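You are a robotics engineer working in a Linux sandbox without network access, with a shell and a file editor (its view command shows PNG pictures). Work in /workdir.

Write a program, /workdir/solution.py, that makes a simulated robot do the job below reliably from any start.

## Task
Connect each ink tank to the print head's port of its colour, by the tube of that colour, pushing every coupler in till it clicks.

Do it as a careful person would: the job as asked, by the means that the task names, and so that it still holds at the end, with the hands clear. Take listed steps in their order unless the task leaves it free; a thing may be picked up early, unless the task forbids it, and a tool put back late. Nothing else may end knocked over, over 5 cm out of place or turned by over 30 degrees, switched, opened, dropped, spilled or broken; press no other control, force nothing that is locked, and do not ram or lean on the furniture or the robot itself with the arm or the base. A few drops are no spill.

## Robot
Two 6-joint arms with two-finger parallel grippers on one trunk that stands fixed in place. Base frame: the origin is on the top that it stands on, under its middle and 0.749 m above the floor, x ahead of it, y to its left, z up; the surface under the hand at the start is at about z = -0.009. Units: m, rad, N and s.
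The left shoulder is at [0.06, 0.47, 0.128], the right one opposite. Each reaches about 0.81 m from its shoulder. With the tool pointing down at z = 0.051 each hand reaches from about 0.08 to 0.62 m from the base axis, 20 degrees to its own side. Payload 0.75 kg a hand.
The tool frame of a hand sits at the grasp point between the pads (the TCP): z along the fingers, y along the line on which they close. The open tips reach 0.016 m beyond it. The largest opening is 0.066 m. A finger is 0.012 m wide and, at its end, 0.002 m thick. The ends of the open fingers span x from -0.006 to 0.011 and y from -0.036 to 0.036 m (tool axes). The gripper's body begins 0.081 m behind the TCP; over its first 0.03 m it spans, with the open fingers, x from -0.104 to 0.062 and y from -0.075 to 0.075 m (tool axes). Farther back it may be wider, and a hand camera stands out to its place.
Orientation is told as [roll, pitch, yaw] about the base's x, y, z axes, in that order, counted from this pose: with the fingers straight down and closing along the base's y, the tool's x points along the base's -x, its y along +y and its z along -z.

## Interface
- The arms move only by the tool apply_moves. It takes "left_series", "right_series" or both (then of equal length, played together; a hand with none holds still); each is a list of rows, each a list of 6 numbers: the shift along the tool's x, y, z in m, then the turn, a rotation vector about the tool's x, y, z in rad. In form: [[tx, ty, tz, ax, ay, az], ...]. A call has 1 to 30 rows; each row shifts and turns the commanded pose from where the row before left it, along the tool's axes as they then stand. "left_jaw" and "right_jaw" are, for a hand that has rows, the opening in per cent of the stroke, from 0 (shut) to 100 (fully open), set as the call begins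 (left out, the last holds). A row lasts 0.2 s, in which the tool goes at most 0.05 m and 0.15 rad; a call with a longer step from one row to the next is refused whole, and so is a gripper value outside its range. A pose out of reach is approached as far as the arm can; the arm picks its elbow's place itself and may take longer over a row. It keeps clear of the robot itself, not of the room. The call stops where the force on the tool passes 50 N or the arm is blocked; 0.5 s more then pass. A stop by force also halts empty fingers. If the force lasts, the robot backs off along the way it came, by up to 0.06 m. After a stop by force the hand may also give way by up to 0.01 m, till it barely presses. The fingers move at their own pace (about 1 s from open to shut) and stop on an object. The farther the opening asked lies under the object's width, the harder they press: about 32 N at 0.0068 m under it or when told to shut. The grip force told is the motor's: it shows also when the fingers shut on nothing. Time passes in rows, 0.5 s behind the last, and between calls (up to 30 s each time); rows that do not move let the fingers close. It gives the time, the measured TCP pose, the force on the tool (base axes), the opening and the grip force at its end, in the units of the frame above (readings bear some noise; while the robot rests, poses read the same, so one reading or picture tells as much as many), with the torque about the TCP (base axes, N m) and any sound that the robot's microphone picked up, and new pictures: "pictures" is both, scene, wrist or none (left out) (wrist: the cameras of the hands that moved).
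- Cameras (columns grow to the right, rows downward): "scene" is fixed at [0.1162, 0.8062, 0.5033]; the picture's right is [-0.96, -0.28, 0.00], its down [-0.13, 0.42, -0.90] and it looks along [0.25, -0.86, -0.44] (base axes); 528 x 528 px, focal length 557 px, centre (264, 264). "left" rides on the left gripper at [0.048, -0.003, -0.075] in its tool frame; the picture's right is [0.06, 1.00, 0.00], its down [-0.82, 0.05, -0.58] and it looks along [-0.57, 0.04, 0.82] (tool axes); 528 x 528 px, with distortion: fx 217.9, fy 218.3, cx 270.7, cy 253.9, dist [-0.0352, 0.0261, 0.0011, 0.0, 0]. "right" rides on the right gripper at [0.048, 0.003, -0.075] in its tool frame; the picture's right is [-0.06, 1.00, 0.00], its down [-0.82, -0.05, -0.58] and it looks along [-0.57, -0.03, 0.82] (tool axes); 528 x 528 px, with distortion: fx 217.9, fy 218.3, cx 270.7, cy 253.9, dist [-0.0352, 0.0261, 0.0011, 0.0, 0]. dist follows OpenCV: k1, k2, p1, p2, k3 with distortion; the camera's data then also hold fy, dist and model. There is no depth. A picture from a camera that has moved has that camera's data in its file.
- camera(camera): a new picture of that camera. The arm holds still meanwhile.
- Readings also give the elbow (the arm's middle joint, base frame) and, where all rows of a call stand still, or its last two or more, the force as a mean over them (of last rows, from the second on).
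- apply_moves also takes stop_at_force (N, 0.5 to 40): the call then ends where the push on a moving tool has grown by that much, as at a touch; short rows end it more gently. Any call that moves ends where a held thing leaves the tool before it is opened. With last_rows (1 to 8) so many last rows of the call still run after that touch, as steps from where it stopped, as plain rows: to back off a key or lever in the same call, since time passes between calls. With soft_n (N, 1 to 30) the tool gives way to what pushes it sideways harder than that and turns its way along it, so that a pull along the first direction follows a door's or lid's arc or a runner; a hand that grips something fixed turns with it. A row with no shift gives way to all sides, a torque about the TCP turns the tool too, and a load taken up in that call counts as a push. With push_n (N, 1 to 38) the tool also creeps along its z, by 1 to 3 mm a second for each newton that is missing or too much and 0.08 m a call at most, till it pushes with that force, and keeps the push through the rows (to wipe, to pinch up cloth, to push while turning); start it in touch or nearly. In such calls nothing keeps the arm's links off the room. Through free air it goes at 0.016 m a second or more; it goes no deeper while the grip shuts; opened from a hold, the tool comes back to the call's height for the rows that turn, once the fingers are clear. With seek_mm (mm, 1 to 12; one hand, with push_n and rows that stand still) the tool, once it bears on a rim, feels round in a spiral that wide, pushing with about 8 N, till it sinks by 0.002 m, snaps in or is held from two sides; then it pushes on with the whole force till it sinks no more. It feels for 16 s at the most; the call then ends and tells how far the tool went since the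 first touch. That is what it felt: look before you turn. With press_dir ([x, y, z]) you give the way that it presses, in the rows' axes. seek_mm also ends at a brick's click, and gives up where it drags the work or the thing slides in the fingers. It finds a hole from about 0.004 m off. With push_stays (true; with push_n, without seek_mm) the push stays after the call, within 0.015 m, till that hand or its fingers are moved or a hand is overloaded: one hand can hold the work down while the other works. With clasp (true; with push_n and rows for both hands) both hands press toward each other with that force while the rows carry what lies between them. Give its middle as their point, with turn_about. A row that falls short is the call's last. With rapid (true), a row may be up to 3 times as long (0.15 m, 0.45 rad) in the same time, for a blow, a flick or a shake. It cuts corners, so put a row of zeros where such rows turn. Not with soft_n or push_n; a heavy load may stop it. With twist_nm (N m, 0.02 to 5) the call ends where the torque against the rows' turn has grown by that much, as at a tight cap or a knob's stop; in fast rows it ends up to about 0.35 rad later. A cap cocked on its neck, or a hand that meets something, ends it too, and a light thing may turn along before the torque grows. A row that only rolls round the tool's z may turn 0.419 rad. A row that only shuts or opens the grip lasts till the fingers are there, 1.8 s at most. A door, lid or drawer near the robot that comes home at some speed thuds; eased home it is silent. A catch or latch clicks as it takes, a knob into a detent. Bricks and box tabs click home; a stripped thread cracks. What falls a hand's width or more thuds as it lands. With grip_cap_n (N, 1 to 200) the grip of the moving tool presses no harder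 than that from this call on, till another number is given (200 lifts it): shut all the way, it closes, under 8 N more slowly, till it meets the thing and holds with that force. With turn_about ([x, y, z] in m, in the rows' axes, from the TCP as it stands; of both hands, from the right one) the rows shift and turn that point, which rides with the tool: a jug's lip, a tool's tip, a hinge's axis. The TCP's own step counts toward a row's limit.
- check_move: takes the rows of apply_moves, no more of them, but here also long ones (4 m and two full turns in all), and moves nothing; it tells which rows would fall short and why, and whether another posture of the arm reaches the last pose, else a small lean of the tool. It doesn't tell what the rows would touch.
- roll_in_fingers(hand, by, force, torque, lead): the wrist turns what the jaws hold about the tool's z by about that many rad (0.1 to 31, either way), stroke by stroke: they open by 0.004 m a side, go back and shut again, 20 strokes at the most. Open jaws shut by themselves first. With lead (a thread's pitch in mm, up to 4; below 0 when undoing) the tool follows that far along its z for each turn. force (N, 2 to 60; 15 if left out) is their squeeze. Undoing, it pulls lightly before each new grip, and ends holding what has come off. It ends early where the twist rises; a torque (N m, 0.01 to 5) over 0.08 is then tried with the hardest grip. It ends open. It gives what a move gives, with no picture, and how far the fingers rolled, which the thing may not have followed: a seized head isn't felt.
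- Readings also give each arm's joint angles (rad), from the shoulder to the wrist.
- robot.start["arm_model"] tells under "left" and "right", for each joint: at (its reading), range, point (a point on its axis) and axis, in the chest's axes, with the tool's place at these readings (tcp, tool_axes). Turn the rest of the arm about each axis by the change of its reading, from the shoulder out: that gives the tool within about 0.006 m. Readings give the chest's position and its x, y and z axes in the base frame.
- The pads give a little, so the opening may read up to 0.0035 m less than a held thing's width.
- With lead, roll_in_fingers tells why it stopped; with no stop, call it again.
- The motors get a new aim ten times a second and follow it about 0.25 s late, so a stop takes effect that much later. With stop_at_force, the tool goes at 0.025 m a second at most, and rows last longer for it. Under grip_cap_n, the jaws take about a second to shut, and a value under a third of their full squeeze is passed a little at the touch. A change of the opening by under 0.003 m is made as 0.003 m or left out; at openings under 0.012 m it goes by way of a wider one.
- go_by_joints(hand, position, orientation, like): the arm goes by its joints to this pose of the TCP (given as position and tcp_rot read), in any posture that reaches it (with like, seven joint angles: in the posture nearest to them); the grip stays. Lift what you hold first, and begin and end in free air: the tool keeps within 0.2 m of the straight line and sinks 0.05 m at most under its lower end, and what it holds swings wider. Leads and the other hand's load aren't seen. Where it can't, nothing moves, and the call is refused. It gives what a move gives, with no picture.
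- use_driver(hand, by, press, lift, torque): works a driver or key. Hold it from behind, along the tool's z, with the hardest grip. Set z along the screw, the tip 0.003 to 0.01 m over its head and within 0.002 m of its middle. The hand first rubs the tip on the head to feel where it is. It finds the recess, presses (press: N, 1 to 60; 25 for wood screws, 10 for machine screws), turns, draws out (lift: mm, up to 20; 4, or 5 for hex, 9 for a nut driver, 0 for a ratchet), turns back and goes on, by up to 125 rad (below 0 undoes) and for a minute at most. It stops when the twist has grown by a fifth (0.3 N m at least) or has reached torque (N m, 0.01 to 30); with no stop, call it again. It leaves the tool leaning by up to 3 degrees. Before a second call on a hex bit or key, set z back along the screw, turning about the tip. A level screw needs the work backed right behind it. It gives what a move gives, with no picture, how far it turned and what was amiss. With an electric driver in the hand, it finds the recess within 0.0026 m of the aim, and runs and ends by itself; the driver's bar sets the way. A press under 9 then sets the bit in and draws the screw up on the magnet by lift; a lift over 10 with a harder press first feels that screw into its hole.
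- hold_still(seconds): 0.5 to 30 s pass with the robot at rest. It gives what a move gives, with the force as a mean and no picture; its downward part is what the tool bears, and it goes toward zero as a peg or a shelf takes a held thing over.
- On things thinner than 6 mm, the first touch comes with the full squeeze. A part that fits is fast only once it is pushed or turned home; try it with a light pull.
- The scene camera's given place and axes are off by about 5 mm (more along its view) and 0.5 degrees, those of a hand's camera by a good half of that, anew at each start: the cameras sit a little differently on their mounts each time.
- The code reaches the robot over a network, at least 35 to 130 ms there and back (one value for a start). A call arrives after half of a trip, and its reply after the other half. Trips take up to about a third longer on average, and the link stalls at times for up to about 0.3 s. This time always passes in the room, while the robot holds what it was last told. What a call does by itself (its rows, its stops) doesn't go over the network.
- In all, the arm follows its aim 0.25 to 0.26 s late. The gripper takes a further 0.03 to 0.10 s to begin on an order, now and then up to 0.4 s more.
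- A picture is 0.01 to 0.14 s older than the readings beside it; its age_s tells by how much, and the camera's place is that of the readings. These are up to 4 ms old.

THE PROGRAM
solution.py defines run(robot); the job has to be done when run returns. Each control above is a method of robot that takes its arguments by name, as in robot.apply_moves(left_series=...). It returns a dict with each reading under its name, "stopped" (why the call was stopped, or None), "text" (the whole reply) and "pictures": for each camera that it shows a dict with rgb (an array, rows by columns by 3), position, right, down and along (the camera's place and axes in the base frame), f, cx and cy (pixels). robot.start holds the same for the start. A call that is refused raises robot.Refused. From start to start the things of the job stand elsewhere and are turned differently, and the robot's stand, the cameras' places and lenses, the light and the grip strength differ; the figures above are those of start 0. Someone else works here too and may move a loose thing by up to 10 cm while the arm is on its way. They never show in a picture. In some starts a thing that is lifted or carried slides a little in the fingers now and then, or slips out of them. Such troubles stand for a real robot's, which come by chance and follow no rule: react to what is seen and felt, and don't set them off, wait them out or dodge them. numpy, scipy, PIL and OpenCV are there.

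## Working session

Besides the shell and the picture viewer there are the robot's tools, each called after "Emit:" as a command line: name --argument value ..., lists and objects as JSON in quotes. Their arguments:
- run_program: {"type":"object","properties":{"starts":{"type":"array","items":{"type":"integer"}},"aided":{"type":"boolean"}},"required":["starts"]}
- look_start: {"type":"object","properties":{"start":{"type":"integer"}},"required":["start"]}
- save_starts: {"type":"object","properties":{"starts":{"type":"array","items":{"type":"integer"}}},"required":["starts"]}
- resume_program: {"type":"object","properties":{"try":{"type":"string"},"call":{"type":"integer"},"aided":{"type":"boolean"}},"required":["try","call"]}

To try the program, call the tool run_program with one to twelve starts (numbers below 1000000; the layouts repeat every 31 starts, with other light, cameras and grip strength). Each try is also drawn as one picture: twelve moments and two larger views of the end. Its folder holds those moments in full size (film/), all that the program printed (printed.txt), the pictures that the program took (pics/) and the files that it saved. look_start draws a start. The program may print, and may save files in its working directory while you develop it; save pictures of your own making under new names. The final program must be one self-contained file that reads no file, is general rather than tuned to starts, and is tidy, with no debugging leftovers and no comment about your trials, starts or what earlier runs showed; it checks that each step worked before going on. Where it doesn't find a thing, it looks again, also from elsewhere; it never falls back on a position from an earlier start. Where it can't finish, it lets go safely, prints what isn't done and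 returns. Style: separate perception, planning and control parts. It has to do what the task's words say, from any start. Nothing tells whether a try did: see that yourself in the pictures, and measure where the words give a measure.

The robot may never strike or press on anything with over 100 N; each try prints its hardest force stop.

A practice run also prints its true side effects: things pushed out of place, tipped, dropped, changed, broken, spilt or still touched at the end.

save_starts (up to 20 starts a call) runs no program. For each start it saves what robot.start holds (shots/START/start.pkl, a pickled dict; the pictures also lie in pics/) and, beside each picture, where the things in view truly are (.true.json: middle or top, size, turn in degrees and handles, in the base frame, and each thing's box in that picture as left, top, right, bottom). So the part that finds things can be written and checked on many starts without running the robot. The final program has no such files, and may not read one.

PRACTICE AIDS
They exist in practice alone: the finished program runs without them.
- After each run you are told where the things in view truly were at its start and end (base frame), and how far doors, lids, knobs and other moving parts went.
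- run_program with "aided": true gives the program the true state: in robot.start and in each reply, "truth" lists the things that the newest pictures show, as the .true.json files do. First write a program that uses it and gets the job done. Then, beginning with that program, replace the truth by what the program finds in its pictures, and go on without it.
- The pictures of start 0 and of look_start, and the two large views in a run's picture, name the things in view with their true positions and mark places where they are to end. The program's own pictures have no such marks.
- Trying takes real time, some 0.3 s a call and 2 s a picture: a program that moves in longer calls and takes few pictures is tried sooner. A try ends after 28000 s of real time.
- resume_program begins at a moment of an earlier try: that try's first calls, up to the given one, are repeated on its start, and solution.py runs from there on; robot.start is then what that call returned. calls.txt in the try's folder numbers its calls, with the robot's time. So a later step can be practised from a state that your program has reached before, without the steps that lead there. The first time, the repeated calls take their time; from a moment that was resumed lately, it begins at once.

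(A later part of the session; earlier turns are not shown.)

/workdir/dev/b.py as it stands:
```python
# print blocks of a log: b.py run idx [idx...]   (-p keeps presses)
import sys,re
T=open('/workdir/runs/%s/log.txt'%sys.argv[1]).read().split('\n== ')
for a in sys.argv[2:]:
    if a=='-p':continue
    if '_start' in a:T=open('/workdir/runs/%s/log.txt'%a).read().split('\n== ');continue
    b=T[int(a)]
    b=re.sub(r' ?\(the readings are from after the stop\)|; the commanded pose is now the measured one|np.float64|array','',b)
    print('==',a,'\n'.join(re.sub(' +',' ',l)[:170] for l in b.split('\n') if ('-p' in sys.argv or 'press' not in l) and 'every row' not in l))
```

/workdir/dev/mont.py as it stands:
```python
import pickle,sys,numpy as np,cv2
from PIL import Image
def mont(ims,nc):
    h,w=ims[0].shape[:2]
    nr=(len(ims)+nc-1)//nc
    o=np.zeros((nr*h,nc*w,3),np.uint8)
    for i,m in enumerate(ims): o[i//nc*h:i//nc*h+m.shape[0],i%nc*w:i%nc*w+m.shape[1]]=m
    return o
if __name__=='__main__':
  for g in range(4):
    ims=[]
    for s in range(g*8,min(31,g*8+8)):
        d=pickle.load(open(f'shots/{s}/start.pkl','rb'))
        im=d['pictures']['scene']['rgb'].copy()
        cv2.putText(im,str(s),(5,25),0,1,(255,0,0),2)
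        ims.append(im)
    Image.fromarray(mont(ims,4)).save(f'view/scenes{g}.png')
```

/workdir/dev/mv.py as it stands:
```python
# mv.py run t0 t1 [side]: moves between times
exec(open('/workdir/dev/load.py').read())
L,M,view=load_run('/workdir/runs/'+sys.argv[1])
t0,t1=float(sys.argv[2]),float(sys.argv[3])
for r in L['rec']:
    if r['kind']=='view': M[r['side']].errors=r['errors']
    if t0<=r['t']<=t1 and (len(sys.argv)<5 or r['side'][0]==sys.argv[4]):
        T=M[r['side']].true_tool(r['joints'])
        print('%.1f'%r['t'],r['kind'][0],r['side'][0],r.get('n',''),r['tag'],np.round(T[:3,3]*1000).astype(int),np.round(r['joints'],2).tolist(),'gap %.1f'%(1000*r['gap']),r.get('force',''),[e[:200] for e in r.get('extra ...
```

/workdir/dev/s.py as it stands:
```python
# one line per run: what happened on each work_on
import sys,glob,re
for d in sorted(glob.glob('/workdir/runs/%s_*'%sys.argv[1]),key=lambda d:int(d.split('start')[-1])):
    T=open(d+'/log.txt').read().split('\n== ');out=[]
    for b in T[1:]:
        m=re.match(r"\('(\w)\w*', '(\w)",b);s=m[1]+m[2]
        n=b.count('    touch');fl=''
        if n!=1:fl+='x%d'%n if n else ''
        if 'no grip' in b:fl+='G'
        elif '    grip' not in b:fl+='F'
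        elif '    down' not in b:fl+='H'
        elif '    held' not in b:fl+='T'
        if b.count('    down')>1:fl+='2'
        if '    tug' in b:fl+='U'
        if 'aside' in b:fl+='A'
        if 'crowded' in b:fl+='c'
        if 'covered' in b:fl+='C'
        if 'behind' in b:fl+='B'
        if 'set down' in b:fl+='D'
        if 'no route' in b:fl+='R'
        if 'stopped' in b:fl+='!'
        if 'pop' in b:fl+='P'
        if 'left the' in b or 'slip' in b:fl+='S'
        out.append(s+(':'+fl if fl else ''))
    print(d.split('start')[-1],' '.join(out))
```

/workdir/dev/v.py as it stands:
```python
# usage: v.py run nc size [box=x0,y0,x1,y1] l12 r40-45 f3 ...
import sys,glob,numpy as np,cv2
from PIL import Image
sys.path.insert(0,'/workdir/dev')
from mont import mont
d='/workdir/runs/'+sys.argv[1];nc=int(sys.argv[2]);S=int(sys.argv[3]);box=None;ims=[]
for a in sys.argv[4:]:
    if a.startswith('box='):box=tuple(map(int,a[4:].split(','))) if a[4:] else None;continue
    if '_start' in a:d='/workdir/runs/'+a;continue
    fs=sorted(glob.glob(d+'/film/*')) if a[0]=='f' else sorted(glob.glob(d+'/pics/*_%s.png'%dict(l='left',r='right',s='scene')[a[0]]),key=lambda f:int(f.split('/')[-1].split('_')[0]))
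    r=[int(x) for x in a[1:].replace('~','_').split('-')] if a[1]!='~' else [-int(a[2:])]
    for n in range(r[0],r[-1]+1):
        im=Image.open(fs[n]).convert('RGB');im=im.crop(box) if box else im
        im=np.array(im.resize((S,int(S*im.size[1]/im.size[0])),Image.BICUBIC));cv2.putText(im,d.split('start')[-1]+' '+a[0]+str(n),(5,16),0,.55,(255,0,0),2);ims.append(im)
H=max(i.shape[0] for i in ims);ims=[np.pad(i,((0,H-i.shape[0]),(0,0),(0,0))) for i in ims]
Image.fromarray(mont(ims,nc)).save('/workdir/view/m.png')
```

Emit:
run_program --starts '[24,25,26,27,28,29,30]' --aided true

```text
start 24: the program ran to its end; ended at 738 s after 375 calls; force stops 0; side effects: none; picture: runs/018_start24/film.png
truly, at the start (base frame, m): magenta ink tube middle [0.219, 0.087, -0.004]; magenta coupler middle [0.194, 0.338, -0.001], turned -161.0 degrees; magenta coupler middle [0.215, -0.175, -0.001], turned 23.0 degrees; black ink tube middle [0.254, 0.024, -0.004]; black coupler middle [0.187, 0.276, 0.0], turned -65.0 degrees; black coupler middle [0.29, -0.237, -0.001], turned 102.0 degrees; cyan ink tube middle [0.444, -0.02, -0.005]; cyan coupler middle [0.438, 0.244, -0.001], turned 75.0 degrees; cyan coupler middle [0.45, -0.284, -0.001], turned 84.0 degrees; yellow ink tube middle [0.399, -0.089, -0.005]; yellow coupler middle [0.4, 0.169, -0.001], turned -44.0 degrees; yellow coupler middle [0.379, -0.35, -0.001], turned 112.0 degrees
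truly, at the end (base frame, m): magenta ink tube middle [0.348, 0.012, 0.026]; magenta coupler middle [0.439, 0.209, 0.039], turned 82.0 degrees; magenta coupler middle [0.441, -0.181, 0.039], turned 122.0 degrees; black ink tube middle [0.315, -0.024, 0.014]; black coupler middle [0.439, 0.105, 0.039], turned 151.0 degrees; black coupler middle [0.441, -0.138, 0.039], turned 144.0 degrees; cyan ink tube middle [0.339, 0.08, 0.013]; cyan coupler middle [0.438, 0.261, 0.039], turned -101.0 degrees; cyan coupler middle [0.44, -0.096, 0.038], turned 141.0 degrees; yellow ink tube middle [0.315, 0.028, 0.01]; yellow coupler middle [0.439, 0.157, 0.039], turned 78.0 degrees; yellow coupler middle [0.44, -0.053, 0.039], turned 151.0 degrees; leaf print fabric bolt middle [0.691, -0.483, 0.017], turned -3.0 degrees

start 25: the program ran to its end; ended at 571 s after 288 calls; force stops 0; side effects: none; picture: runs/018_start25/film.png
truly, at the start (base frame, m): magenta ink tube middle [0.179, 0.069, -0.004]; magenta coupler middle [0.224, 0.324, -0.001], turned 4.0 degrees; magenta coupler middle [0.086, -0.175, -0.001], turned 89.0 degrees; black ink tube middle [0.185, 0.053, -0.006]; black coupler middle [0.098, 0.296, -0.001], turned 24.0 degrees; black coupler middle [0.303, -0.183, -0.001], turned 106.0 degrees; cyan ink tube middle [0.406, 0.126, -0.004]; cyan coupler middle [0.385, 0.383, -0.001], turned 27.0 degrees; cyan coupler middle [0.329, -0.11, -0.001], turned -128.0 degrees; yellow ink tube middle [0.362, 0.076, -0.006]; yellow coupler middle [0.252, 0.314, -0.001], turned -45.0 degrees; yellow coupler middle [0.428, -0.174, -0.001], turned -48.0 degrees
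truly, at the end (base frame, m): magenta ink tube middle [0.342, 0.103, 0.024]; magenta coupler middle [0.418, 0.307, 0.039], turned 171.0 degrees; magenta coupler middle [0.448, -0.081, 0.038], turned 117.0 degrees; black ink tube middle [0.311, 0.066, 0.015]; black coupler middle [0.427, 0.204, 0.038], turned 88.0 degrees; black coupler middle [0.444, -0.039, 0.038], turned 152.0 degrees; cyan ink tube middle [0.326, 0.174, 0.012]; cyan coupler middle [0.414, 0.359, 0.038], turned 13.0 degrees; cyan coupler middle [0.442, 0.003, 0.038], turned -91.0 degrees; yellow ink tube middle [0.305, 0.126, 0.012]; yellow coupler middle [0.422, 0.255, 0.038], turned 70.0 degrees; yellow coupler middle [0.438, 0.045, 0.038], turned -87.0 degrees

start 26: the program ran to its end; ended at 580 s after 300 calls; force stops 0; side effects: none; picture: runs/018_start26/film.png
truly, at the start (base frame, m): magenta ink tube middle [0.177, -0.075, -0.001]; magenta coupler middle [0.192, 0.148, 0.004], turned 137.0 degrees; magenta coupler middle [0.017, -0.27, 0.004], turned 51.0 degrees; black ink tube middle [0.288, 0.009, 0.001]; black coupler middle [0.232, 0.25, 0.004], turned 158.0 degrees; black coupler middle [0.28, -0.251, 0.004], turned -68.0 degrees; cyan ink tube middle [0.266, -0.118, -0.001]; cyan coupler middle [0.355, 0.126, 0.004], turned 77.0 degrees; cyan coupler middle [0.177, -0.362, 0.004], turned 88.0 degrees; yellow ink tube middle [0.253, -0.156, 0.001]; yellow coupler middle [0.274, 0.107, 0.004], turned 78.0 degrees; yellow coupler middle [0.226, -0.418, 0.004], turned 99.0 degrees; table sign middle [0.655, 0.423, 0.047], turned -82.0 degrees
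truly, at the end (base frame, m): magenta ink tube middle [0.251, -0.08, 0.033]; magenta coupler middle [0.363, 0.104, 0.044], turned 10.0 degrees; magenta coupler middle [0.323, -0.285, 0.045], turned -29.0 degrees; black ink tube middle [0.227, -0.104, 0.018]; black coupler middle [0.352, 0.0, 0.044], turned 103.0 degrees; black coupler middle [0.328, -0.242, 0.044], turned -95.0 degrees; cyan ink tube middle [0.248, -0.015, 0.021]; cyan coupler middle [0.368, 0.156, 0.044], turned 96.0 degrees; cyan coupler middle [0.332, -0.199, 0.044], turned 153.0 degrees; yellow ink tube middle [0.219, -0.065, 0.018]; yellow coupler middle [0.357, 0.052, 0.044], turned -12.0 degrees; yellow coupler middle [0.336, -0.156, 0.044], turned 120.0 degrees; leaf print fabric bolt middle [0.54, -0.611, 0.021], turned -9.0 degrees; table sign middle [0.655, 0.423, 0.047], turned -82.0 degrees

start 27: the program ran to its end; ended at 559 s after 278 calls; force stops 0; side effects: none; picture: runs/018_start27/film.png
truly, at the start (base frame, m): magenta ink tube middle [0.184, 0.124, -0.002]; magenta coupler middle [0.127, 0.36, 0.002], turned 85.0 degrees; magenta coupler middle [0.173, -0.134, 0.002], turned 115.0 degrees; black ink tube middle [0.361, -0.009, -0.002]; black coupler middle [0.318, 0.25, 0.002], turned 73.0 degrees; black coupler middle [0.399, -0.269, 0.002], turned 113.0 degrees; cyan ink tube middle [0.306, 0.031, -0.002]; cyan coupler middle [0.248, 0.286, 0.002], turned 75.0 degrees; cyan coupler middle [0.33, -0.23, 0.002], turned 25.0 degrees; yellow ink tube middle [0.268, -0.007, -0.002]; yellow coupler middle [0.229, 0.252, 0.002], turned 97.0 degrees; yellow coupler middle [0.268, -0.269, 0.002], turned -18.0 degrees
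truly, at the end (base frame, m): magenta ink tube middle [0.303, 0.023, 0.029]; magenta coupler middle [0.375, 0.228, 0.041], turned 52.0 degrees; magenta coupler middle [0.415, -0.158, 0.042], turned 32.0 degrees; black ink tube middle [0.276, 0.019, 0.016]; black coupler middle [0.386, 0.127, 0.041], turned 37.0 degrees; black coupler middle [0.411, -0.116, 0.041], turned 159.0 degrees; cyan ink tube middle [0.299, 0.075, 0.016]; cyan coupler middle [0.37, 0.279, 0.041], turned 28.0 degrees; cyan coupler middle [0.407, -0.075, 0.041], turned -168.0 degrees; yellow ink tube middle [0.264, 0.052, 0.016]; yellow coupler middle [0.381, 0.177, 0.041], turned -2.0 degrees; yellow coupler middle [0.402, -0.034, 0.041], turned -87.0 degrees; table sign middle [0.595, 0.599, 0.047], turned -70.0 degrees; leaf print fabric bolt middle [0.691, -0.436, 0.022], turned 3.0 degrees

start 28: the program ran to its end; ended at 747 s after 397 calls; force stops 1, the hardest at 50 N; side effects: none; picture: runs/018_start28/film.png
truly, at the start (base frame, m): magenta ink tube middle [0.126, -0.076, -0.005]; magenta coupler middle [0.094, 0.186, -0.001], turned 71.0 degrees; magenta coupler middle [0.141, -0.34, -0.001], turned 90.0 degrees; black ink tube middle [0.275, -0.085, -0.004]; black coupler middle [0.307, 0.176, -0.001], turned -95.0 degrees; black coupler middle [0.185, -0.324, -0.001], turned 12.0 degrees; cyan ink tube middle [0.311, 0.113, -0.005]; cyan coupler middle [0.398, 0.34, -0.001], turned 11.0 degrees; cyan coupler middle [0.357, -0.135, -0.001], turned 104.0 degrees; yellow ink tube middle [0.387, -0.103, -0.005]; yellow coupler middle [0.407, 0.158, -0.001], turned 78.0 degrees; yellow coupler middle [0.308, -0.353, -0.001], turned -134.0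 degrees
truly, at the end (base frame, m): magenta ink tube middle [0.319, 0.008, 0.029]; magenta coupler middle [0.424, 0.198, 0.041], turned -115.0 degrees; magenta coupler middle [0.398, -0.194, 0.04], turned -108.0 degrees; black ink tube middle [0.285, -0.018, 0.012]; black coupler middle [0.418, 0.091, 0.04], turned -83.0 degrees; black coupler middle [0.401, -0.15, 0.04], turned 120.0 degrees; cyan ink tube middle [0.312, 0.088, 0.014]; cyan coupler middle [0.428, 0.252, 0.04], turned 25.0 degrees; cyan coupler middle [0.404, -0.106, 0.04], turned 94.0 degrees; yellow ink tube middle [0.332, 0.055, 0.034]; yellow coupler middle [0.421, 0.145, 0.041], turned -157.0 degrees; yellow coupler middle [0.407, -0.062, 0.04], turned 128.0 degrees; leaf print fabric bolt middle [0.627, -0.512, 0.016], turned -7.0 degrees

start 29: the program ran to its end; ended at 533 s after 273 calls; force stops 0; side effects: none; picture: runs/018_start29/film.png
truly, at the start (base frame, m): magenta ink tube middle [0.136, 0.058, 0.0]; magenta coupler middle [0.196, 0.299, 0.005], turned 39.0 degrees; magenta coupler middle [0.215, -0.176, 0.005], turned 137.0 degrees; black ink tube middle [0.427, 0.161, 0.0]; black coupler middle [0.502, 0.414, 0.005], turned 64.0 degrees; black coupler middle [0.353, -0.092, 0.005], turned 75.0 degrees; cyan ink tube middle [0.442, -0.049, 0.003]; cyan coupler middle [0.381, 0.204, 0.005], turned -70.0 degrees; yellow ink tube middle [0.338, 0.053, 0.0]; yellow coupler middle [0.365, 0.314, 0.005], turned 62.0 degrees; yellow coupler middle [0.349, -0.21, 0.005], turned 80.0 degrees
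truly, at the end (base frame, m): magenta ink tube middle [0.376, 0.052, 0.032]; magenta coupler middle [0.488, 0.239, 0.045], turned 64.0 degrees; magenta coupler middle [0.447, -0.15, 0.045], turned 152.0 degrees; black ink tube middle [0.34, 0.023, 0.019]; black coupler middle [0.478, 0.135, 0.045], turned 51.0 degrees; black coupler middle [0.452, -0.107, 0.045], turned 104.0 degrees; cyan ink tube middle [0.375, 0.121, 0.018]; cyan coupler middle [0.494, 0.291, 0.045], turned -21.0 degrees; cyan coupler middle [0.457, -0.064, 0.045], turned 169.0 degrees; yellow ink tube middle [0.343, 0.089, 0.019]; yellow coupler middle [0.483, 0.187, 0.045], turned 65.0 degrees; yellow coupler middle [0.461, -0.022, 0.045], turned -100.0 degrees; leaf print fabric bolt middle [0.662, -0.477, 0.023], turned -9.0 degrees

start 30: the program ran to its end; ended at 842 s after 430 calls; force stops 0; side effects: none; picture: runs/018_start30/film.png
truly, at the start (base frame, m): magenta ink tube middle [0.116, -0.012, 0.001]; magenta coupler middle [0.089, 0.242, 0.005], turned 91.0 degrees; magenta coupler middle [0.029, -0.244, 0.005], turned 22.0 degrees; black ink tube middle [0.171, 0.137, 0.002]; black coupler middle [0.16, 0.385, 0.005], turned 120.0 degrees; black coupler middle [0.096, -0.11, 0.005], turned -114.0 degrees; cyan ink tube middle [0.319, 0.159, 0.001]; cyan coupler middle [0.38, 0.409, 0.005], turned 33.0 degrees; cyan coupler middle [0.329, -0.102, 0.005], turned 90.0 degrees; yellow ink tube middle [0.296, -0.015, 0.001]; yellow coupler middle [0.282, 0.247, 0.005], turned 100.0 degrees; yellow coupler middle [0.37, -0.249, 0.005], turned 59.0 degrees; leaf print fabric bolt middle [0.54, -0.449, 0.021], turned -10.0 degrees
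truly, at the end (base frame, m): magenta ink tube middle [0.256, 0.084, 0.029]; magenta coupler middle [0.372, 0.268, 0.045], turned 139.0 degrees; magenta coupler middle [0.329, -0.118, 0.045], turned 101.0 degrees; black ink tube middle [0.223, 0.058, 0.018]; black coupler middle [0.362, 0.166, 0.045], turned 138.0 degrees; black coupler middle [0.334, -0.076, 0.045], turned 116.0 degrees; cyan ink tube middle [0.256, 0.151, 0.021]; cyan coupler middle [0.379, 0.319, 0.045], turned -54.0 degrees; cyan coupler middle [0.338, -0.034, 0.044], turned -157.0 degrees; yellow ink tube middle [0.246, 0.13, 0.022]; yellow coupler middle [0.367, 0.217, 0.044], turned -98.0 degrees; yellow coupler middle [0.343, 0.008, 0.045], turned 84.0 degrees; leaf print fabric bolt middle [0.54, -0.449, 0.021], turned -10.0 degrees; table sign middle [0.669, 0.583, 0.049], turned -83.0 degrees
```

```bash
cd /workdir && cp -r src src_bak2 && python dev/s.py 017; python dev/s.py 018; cat runs/01[78]_*/printed.txt | head; ls runs/018_start28
```

```text
15 ry:x2 lb:x2B ly rb rc:c lc:c rm:x2c lm:c
16 ly ry lb rb rc:c lc:c rm:c lm:cB
17 rc:T rc:x3 lc ry:x3 ly:2 lb:x2 rb:x2 rm:c lm:c
18 rc ly lc ry lm rm rb lb
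19 rc lc:D lc ly ry lb:c rb lm rm:c
21 ly ry lc rc rb lb lm:c rm:c
22 ry ly:B lb rb rc lc:c rm lm
23 ry:T ry:T!S lb:H ly ry:D lb rb rc:c lc ry rm lm
24 rc lc:G lc:GU lc:G ry ly:c lc:GU rb lb lc:Tc lm rm:c lc:GU lc:x2c
25 lc rc ry ly rb lb rm:B rm:FB lm
26 ry:x2 ly lb rb rc:c lc:c lm rm
27 rb lb rc:c lc:c ly ry lm:c rm:c
28 rc:B rc:FB ry ly:D ly:Tc lc:c ly lb:F lb:TUD! rb lb:c rm:c lm
29 rc lc lb rb ry ly lm rm
30 rc:T rc:D ry:x3 ly lc rc:x3 lb:FR lb:TU rb:x3 lb:R rm:D rm lm
calls.txt
film
film.png
log.pkl
log.txt
pics
printed.txt
solution.py
```

```bash
cd /workdir && ls src_bak2 | head -3 && python dev/b.py 016_start14 8 9 11 12 13 017_start23 1 2 3 018_start28 8 9
```

```text
00_head.py
10_geometry.py
20_perception.py
== 8 ('right', 'black') t 380 views 27 26
 saw rb(241,-287,0,-63|1.16) rm(287,-322,0,-74|1.07)
 grip 20.0 0.0 False clear 105.0
 saw rb(241,-286,0,-63|1.27)
 down [-0.9 -1.2 0.2] [0.1 0.1 0.2] [1.1 1.1 2.8]
 gap -0.5 23.3
 held [ 1.5 0.5 -1.8] [ 0.1 -0.7 -0.2] 0.64 0.17 0.0
 held [ 1.8 0.5 -2. ] [ 0. -1.1 -0.4] 0.66 0.35 0.0
 disc [-0. -0.2 0.3] [ 0. 0. -0.] 15 1.00 0.17 [0. 0. 0.]
 touch [1.2 1. 1.1]
 seat black [-3.3 -0.5 0.1] [-0.9 3.8 0.8] 0.72 0.44 42
 behind 0.0
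 ! 434.0 right plug ['stopped in row 6 (right hand): the held thing left the tool']
== 9 ('right', 'black') t 438 views 27 32
 seat black [-1.6 0.1 -0. ] [-1.3 -1.3 1.6] 0.64 0.35 37
 behind 0.0
== 11 ('left', 'magenta') t 486 views 27 38
 saw lm(39,86,0,112|0.81)
 grip 14.0 33.0 False clear 7.1
 saw lm(42,84,0,118|1.10)
 down [-0.8 -0.3 1.4] [ 0. -0.2 -0.3] [0.2 2. 3.7]
 gap 2.5 22.6
 held [ 2.6 0.5 -5.1] [-0.5 -3.1 -0.4] 0.90 0.38 0.0
 held [ 1.8 -0.1 -3.9] [-0.8 -2.8 0.4] 0.93 0.47 0.0
 disc [-0. 0.1 0.6] [ 0. 0. -0.] 23 1.00 0.12 [0. 0. 0.]
 touch [1.3 0.8 0.9]
 ! 530.9 left plug ['stopped in row 3 (left hand): the held thing left the tool']
 seat magenta [ 3.2 -1.1 -0.5] [46.6 -1.1 -0.5] 0.16 0.28 7
== 12 ('left', 'magenta') t 538 views 33 38
 saw 
 saw 
 saw lm(294,226,0,54|0.47)
 saw 
== 13 ('left', 'magenta') t 578 views 43 38
 tug 37
 grip 0.0 0.0 False clear 24.8
 piece [286. 124. 3.5] 90.0
 down [ 0.3 1.3 -0.7] [-0.3 -0.2 0. ] [-1. 1.9 7.6]
 gap -5.6 21.1
== 1 ('right', 'yellow') t 117 views 13 13
 saw rb(389,-103,0,-74|0.96) ry(430,-157,0,-71|1.17)
 grip 20.0 33.0 False clear 1.8
 saw ry(429,-158,0,-71|1.21)
 down [ 0.2 -0.2 -0.8] [-0.2 0. -0.3] [-4.2 -4.9 1.8]
 gap 0.5 21.1
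== 2 ('right', 'yellow') t 168 views 13 16
 saw lb(423,135,0,-93|0.51) rb(389,-103,0,-75|0.82) rc(335,-181,0,-65|1.14) ry(431,-160,0,-73|1.07)
 grip 14.0 33.0 False clear 2.1
 saw ry(431,-162,0,-72|1.13)
 down [ 1. 0.6 -0.8] [0.1 0.3 0.3] [-3.9 -4.5 2.4]
 gap -1.2 21.2
 ! 200.3 right take ['stopped in row 4 (right hand): the held thing left the tool']
== 3 ('left', 'black') t 202 views 13 19
 saw 
 saw 
 saw lb(263,401,0,103|0.98) lc(278,322,0,115|1.14) lm(216,263,0,86|1.13) ly(346,293,0,45|1.12) rb(388,-102,0,-75|0.40) rc(334,-182,0,-66|0.38) rm(128,-250,0,-96|0.82) ry(
 saw lb(263,401,0,104|1.16) lc(278,321,0,114|1.15) ly(345,292,0,47|0.93)
 grip 20.0 0.0 False clear 50.4
 saw 
== 8 ('left', 'black') t 381 views 27 25
 saw 
 saw 
 saw lb(302,162,0,55|0.44) lm(88,183,0,89|1.12)
 saw lm(89,183,0,89|0.86)
== 9 ('left', 'black') t 421 views 37 25
 tug 91
 grip 0.0 0.0 False clear 53.3
 piece [272. 114. -0.7] 75.0
 down [-1. -0.8 -0.7] [-0.1 -0.1 -0.1] [ 0.5 -2.1 11.5]
 gap -1.2 20.4
 set down (([222. , 164. , 0.6]), (60.0))
 ! 477.2 left down ['stopped in row 6 (left hand): the force on the tool passed its limit at 50 N']
```

```bash
cd /workdir && python dev/b.py 016_start14 8 9 11 -p | grep -v "saw\|grip\|disc" ; python dev/v.py 016_start14 4 390 l29-34 l42-43 l51-54
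```

```text
== 8 ('right', 'black') t 380 views 27 26
 down [-0.9 -1.2 0.2] [0.1 0.1 0.2] [1.1 1.1 2.8]
 gap -0.5 23.3
 held [ 1.5 0.5 -1.8] [ 0.1 -0.7 -0.2] 0.64 0.17 0.0
 held [ 1.8 0.5 -2. ] [ 0. -1.1 -0.4] 0.66 0.35 0.0
 touch [1.2 1. 1.1]
 press 7 [ 5.9 -0. 1.2] [-0.5 -0.5 0.6] [16. 1. 3.] 2
 press 9 [10.2 0.5 2.2] [-0.5 -0.8 0.8] [24. 5. 1.] 2
 press 11 [16. 0.6 3.1] [-0.6 -1.1 1. ] [25. 2. 2.] 2
 press 13 [20. 0.6 3.9] [-0.7 -1. 0.7] [34. 4. 1.] 2
 press 0.0 [20.1 0.1 3.3] [-0.3 -0.6 0.3] [-1. 1. 1.] 2
 seat black [-3.3 -0.5 0.1] [-0.9 3.8 0.8] 0.72 0.44 42
 behind 0.0
 ! 434.0 right plug ['stopped in row 6 (right hand): the held thing left the tool']
 press 7 [10.7 -0.8 5. ] [-0.2 -0.7 -0.2] [ 3. 2. -1.] 2
 press 0 [10.1 -0.3 4.5] [-0.3 -0.3 0.5] [2. 3. 0.] 2
== 9 ('right', 'black') t 438 views 27 32
 seat black [-1.6 0.1 -0. ] [-1.3 -1.3 1.6] 0.64 0.35 37
 behind 0.0
 press 7 [ 5.9 2.7 -2.7] [-0.6 0. -0.3] [18. 3. -2.] 3
 press 0.0 [ 5.9 2.6 -3.1] [-0.5 0.1 -0.4] [ 3. 1. -3.] 3
== 11 ('left', 'magenta') t 486 views 27 38
 down [-0.8 -0.3 1.4] [ 0. -0.2 -0.3] [0.2 2. 3.7]
 gap 2.5 22.6
 held [ 2.6 0.5 -5.1] [-0.5 -3.1 -0.4] 0.90 0.38 0.0
 held [ 1.8 -0.1 -3.9] [-0.8 -2.8 0.4] 0.93 0.47 0.0
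 touch [1.3 0.8 0.9]
 press 7 [7.9 1.1 4. ] [ 0.2 -0.9 -1. ] [14. -1. 0.] 3
 press 9 [16.2 0.6 8.9] [ 0. -1.4 -1.3] [16. 0. 1.] 3
 ! 530.9 left plug ['stopped in row 3 (left hand): the held thing left the tool']
 press 0.0 [22.6 7.8 12.2] [ 1. -1.5 -0.5] [ 1. -2. 1.] 3
 seat magenta [ 3.2 -1.1 -0.5] [46.6 -1.1 -0.5] 0.16 0.28 7
 press -1 [17.4 5.3 9.4] [-0.1 0.3 -0.4] [-5. 7. 1.] 3
 press -2 [10.9 3.6 6.8] [0. 0.6 0.2] [-5. 6. -0.] 3
 press -3 [2.9 1.6 2.3] [ 0.1 1.1 -0.3] [-4. 6. 0.] 3
```

View /workdir/view/m.png

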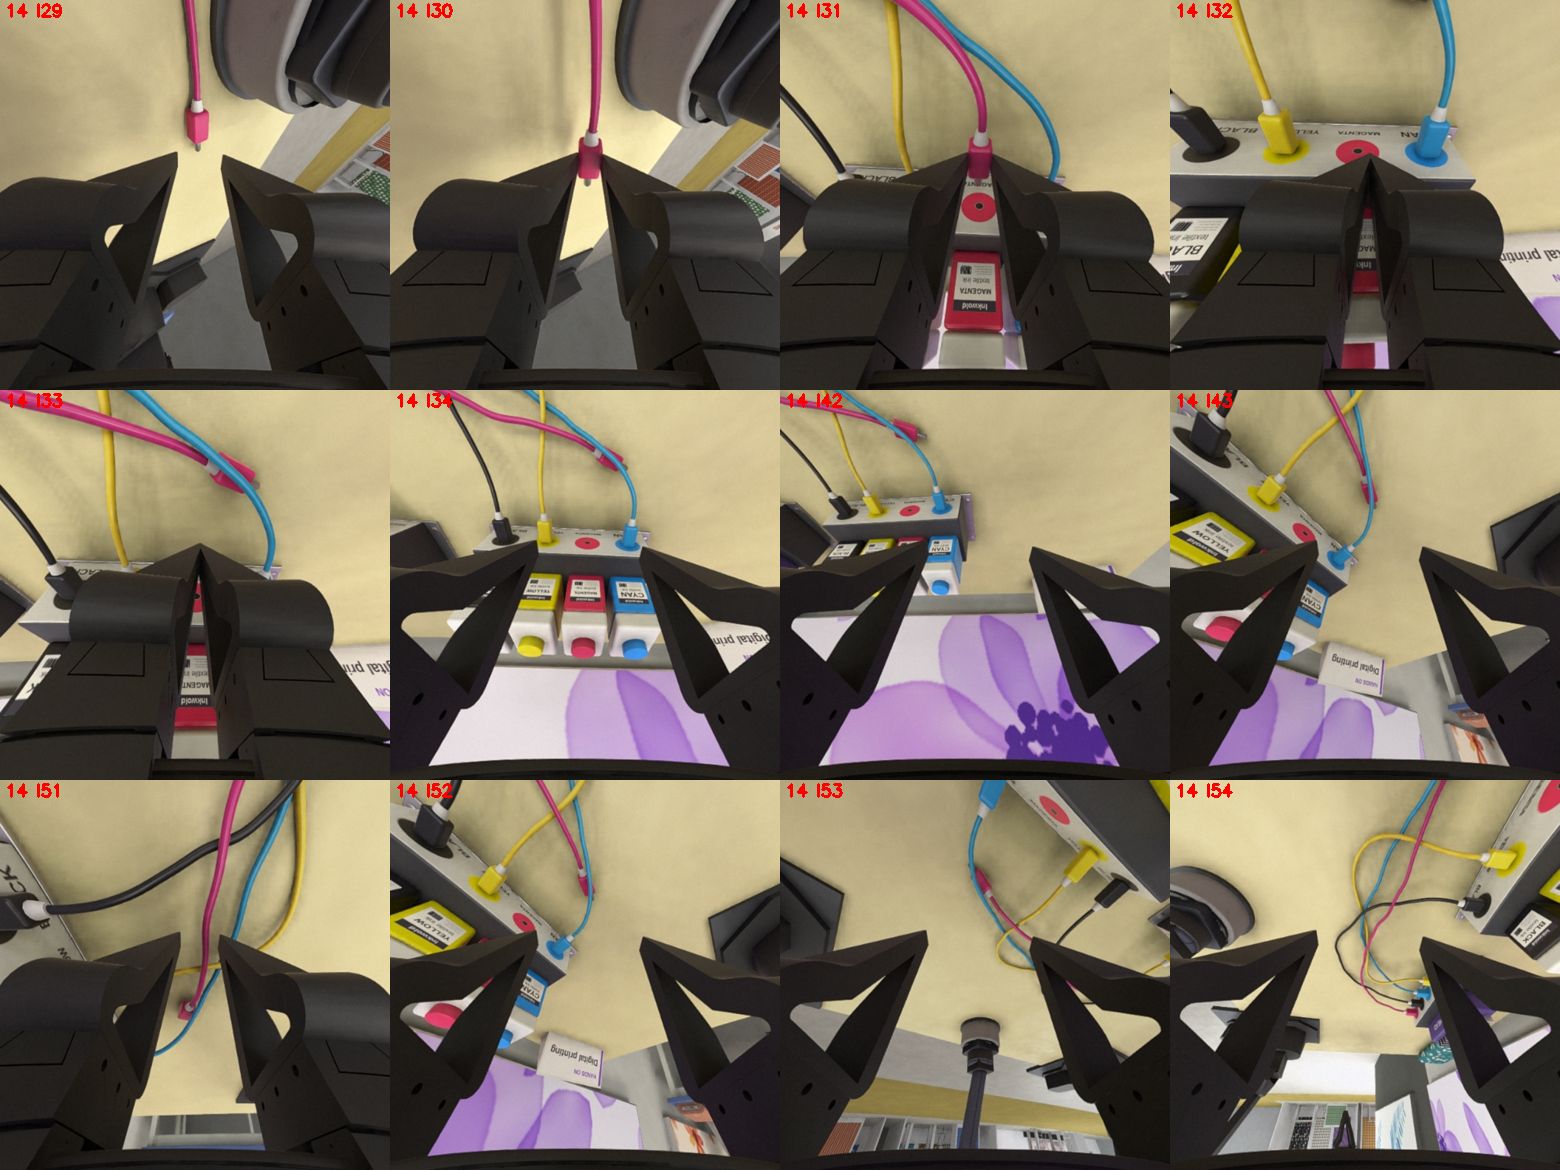

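```bash
cd /workdir && python dev/mv.py 018_start28 455 485 l | cut -c1-170; python dev/v.py 017_start23 4 390 r14-16 r18-19 l23-24 018_start28 l28 l37 l45-47
```

```text
462.6 m l  tug [309 319 223] [0.71, -0.4, 2.02, -0.25, 1.22, 0.71] gap 23.5 [ 1.  -0.2 -2.9] []
467.8 m l  tug [272 119  43] [1.05, 0.33, 1.77, -0.05, 1.01, 2.34] gap 23.5 [ 0.8 -0.6  2.4] []
467.8 v l 45 tug [272 119  43] [1.05, 0.33, 1.77, -0.05, 1.01, 2.34] gap 23.5  []
469.0 m l  tug [274 118  26] [1.05, 0.36, 1.79, -0.04, 0.95, 2.33] gap 23.5 [ 0.8 -0.6  2.4] []
470.3 m l  tug [274 119   9] [1.05, 0.39, 1.81, -0.04, 0.9, 2.33] gap 22.9 [ 0.5 -2.1 11.5] []
471.5 m l  tug [273 119   9] [1.05, 0.38, 1.82, -0.04, 0.9, 2.33] gap 4.6 [-1.5  1.2 12.2] []
473.0 m l  tug [273 118  45] [1.05, 0.32, 1.77, -0.03, 1.01, 2.32] gap 4.1 [ 0.3  0.7 -4. ] []
475.6 m l  down [238 150  48] [1.09, 0.14, 2.04, -0.05, 0.82, 2.14] gap 4.3 [ 17.  -28.9   4.6] []
477.2 m l  down [240 145  34] [1.09, 0.17, 2.06, -0.04, 0.75, 2.14] gap 4.3 [  7.8 -12.9  -1. ] ['stopped in row 6 (left hand): the force on the tool passed its limit at 
478.2 m l  down [237 148  33] [1.09, 0.17, 2.06, -0.04, 0.78, 2.13] gap 28.7 [ 2.  -3.3 -0.8] []
479.7 m l  down [234 150  72] [1.1, 0.09, 2.01, -0.04, 0.91, 2.14] gap 29.6 [ 3.1 -5.3 -6.2] []
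```

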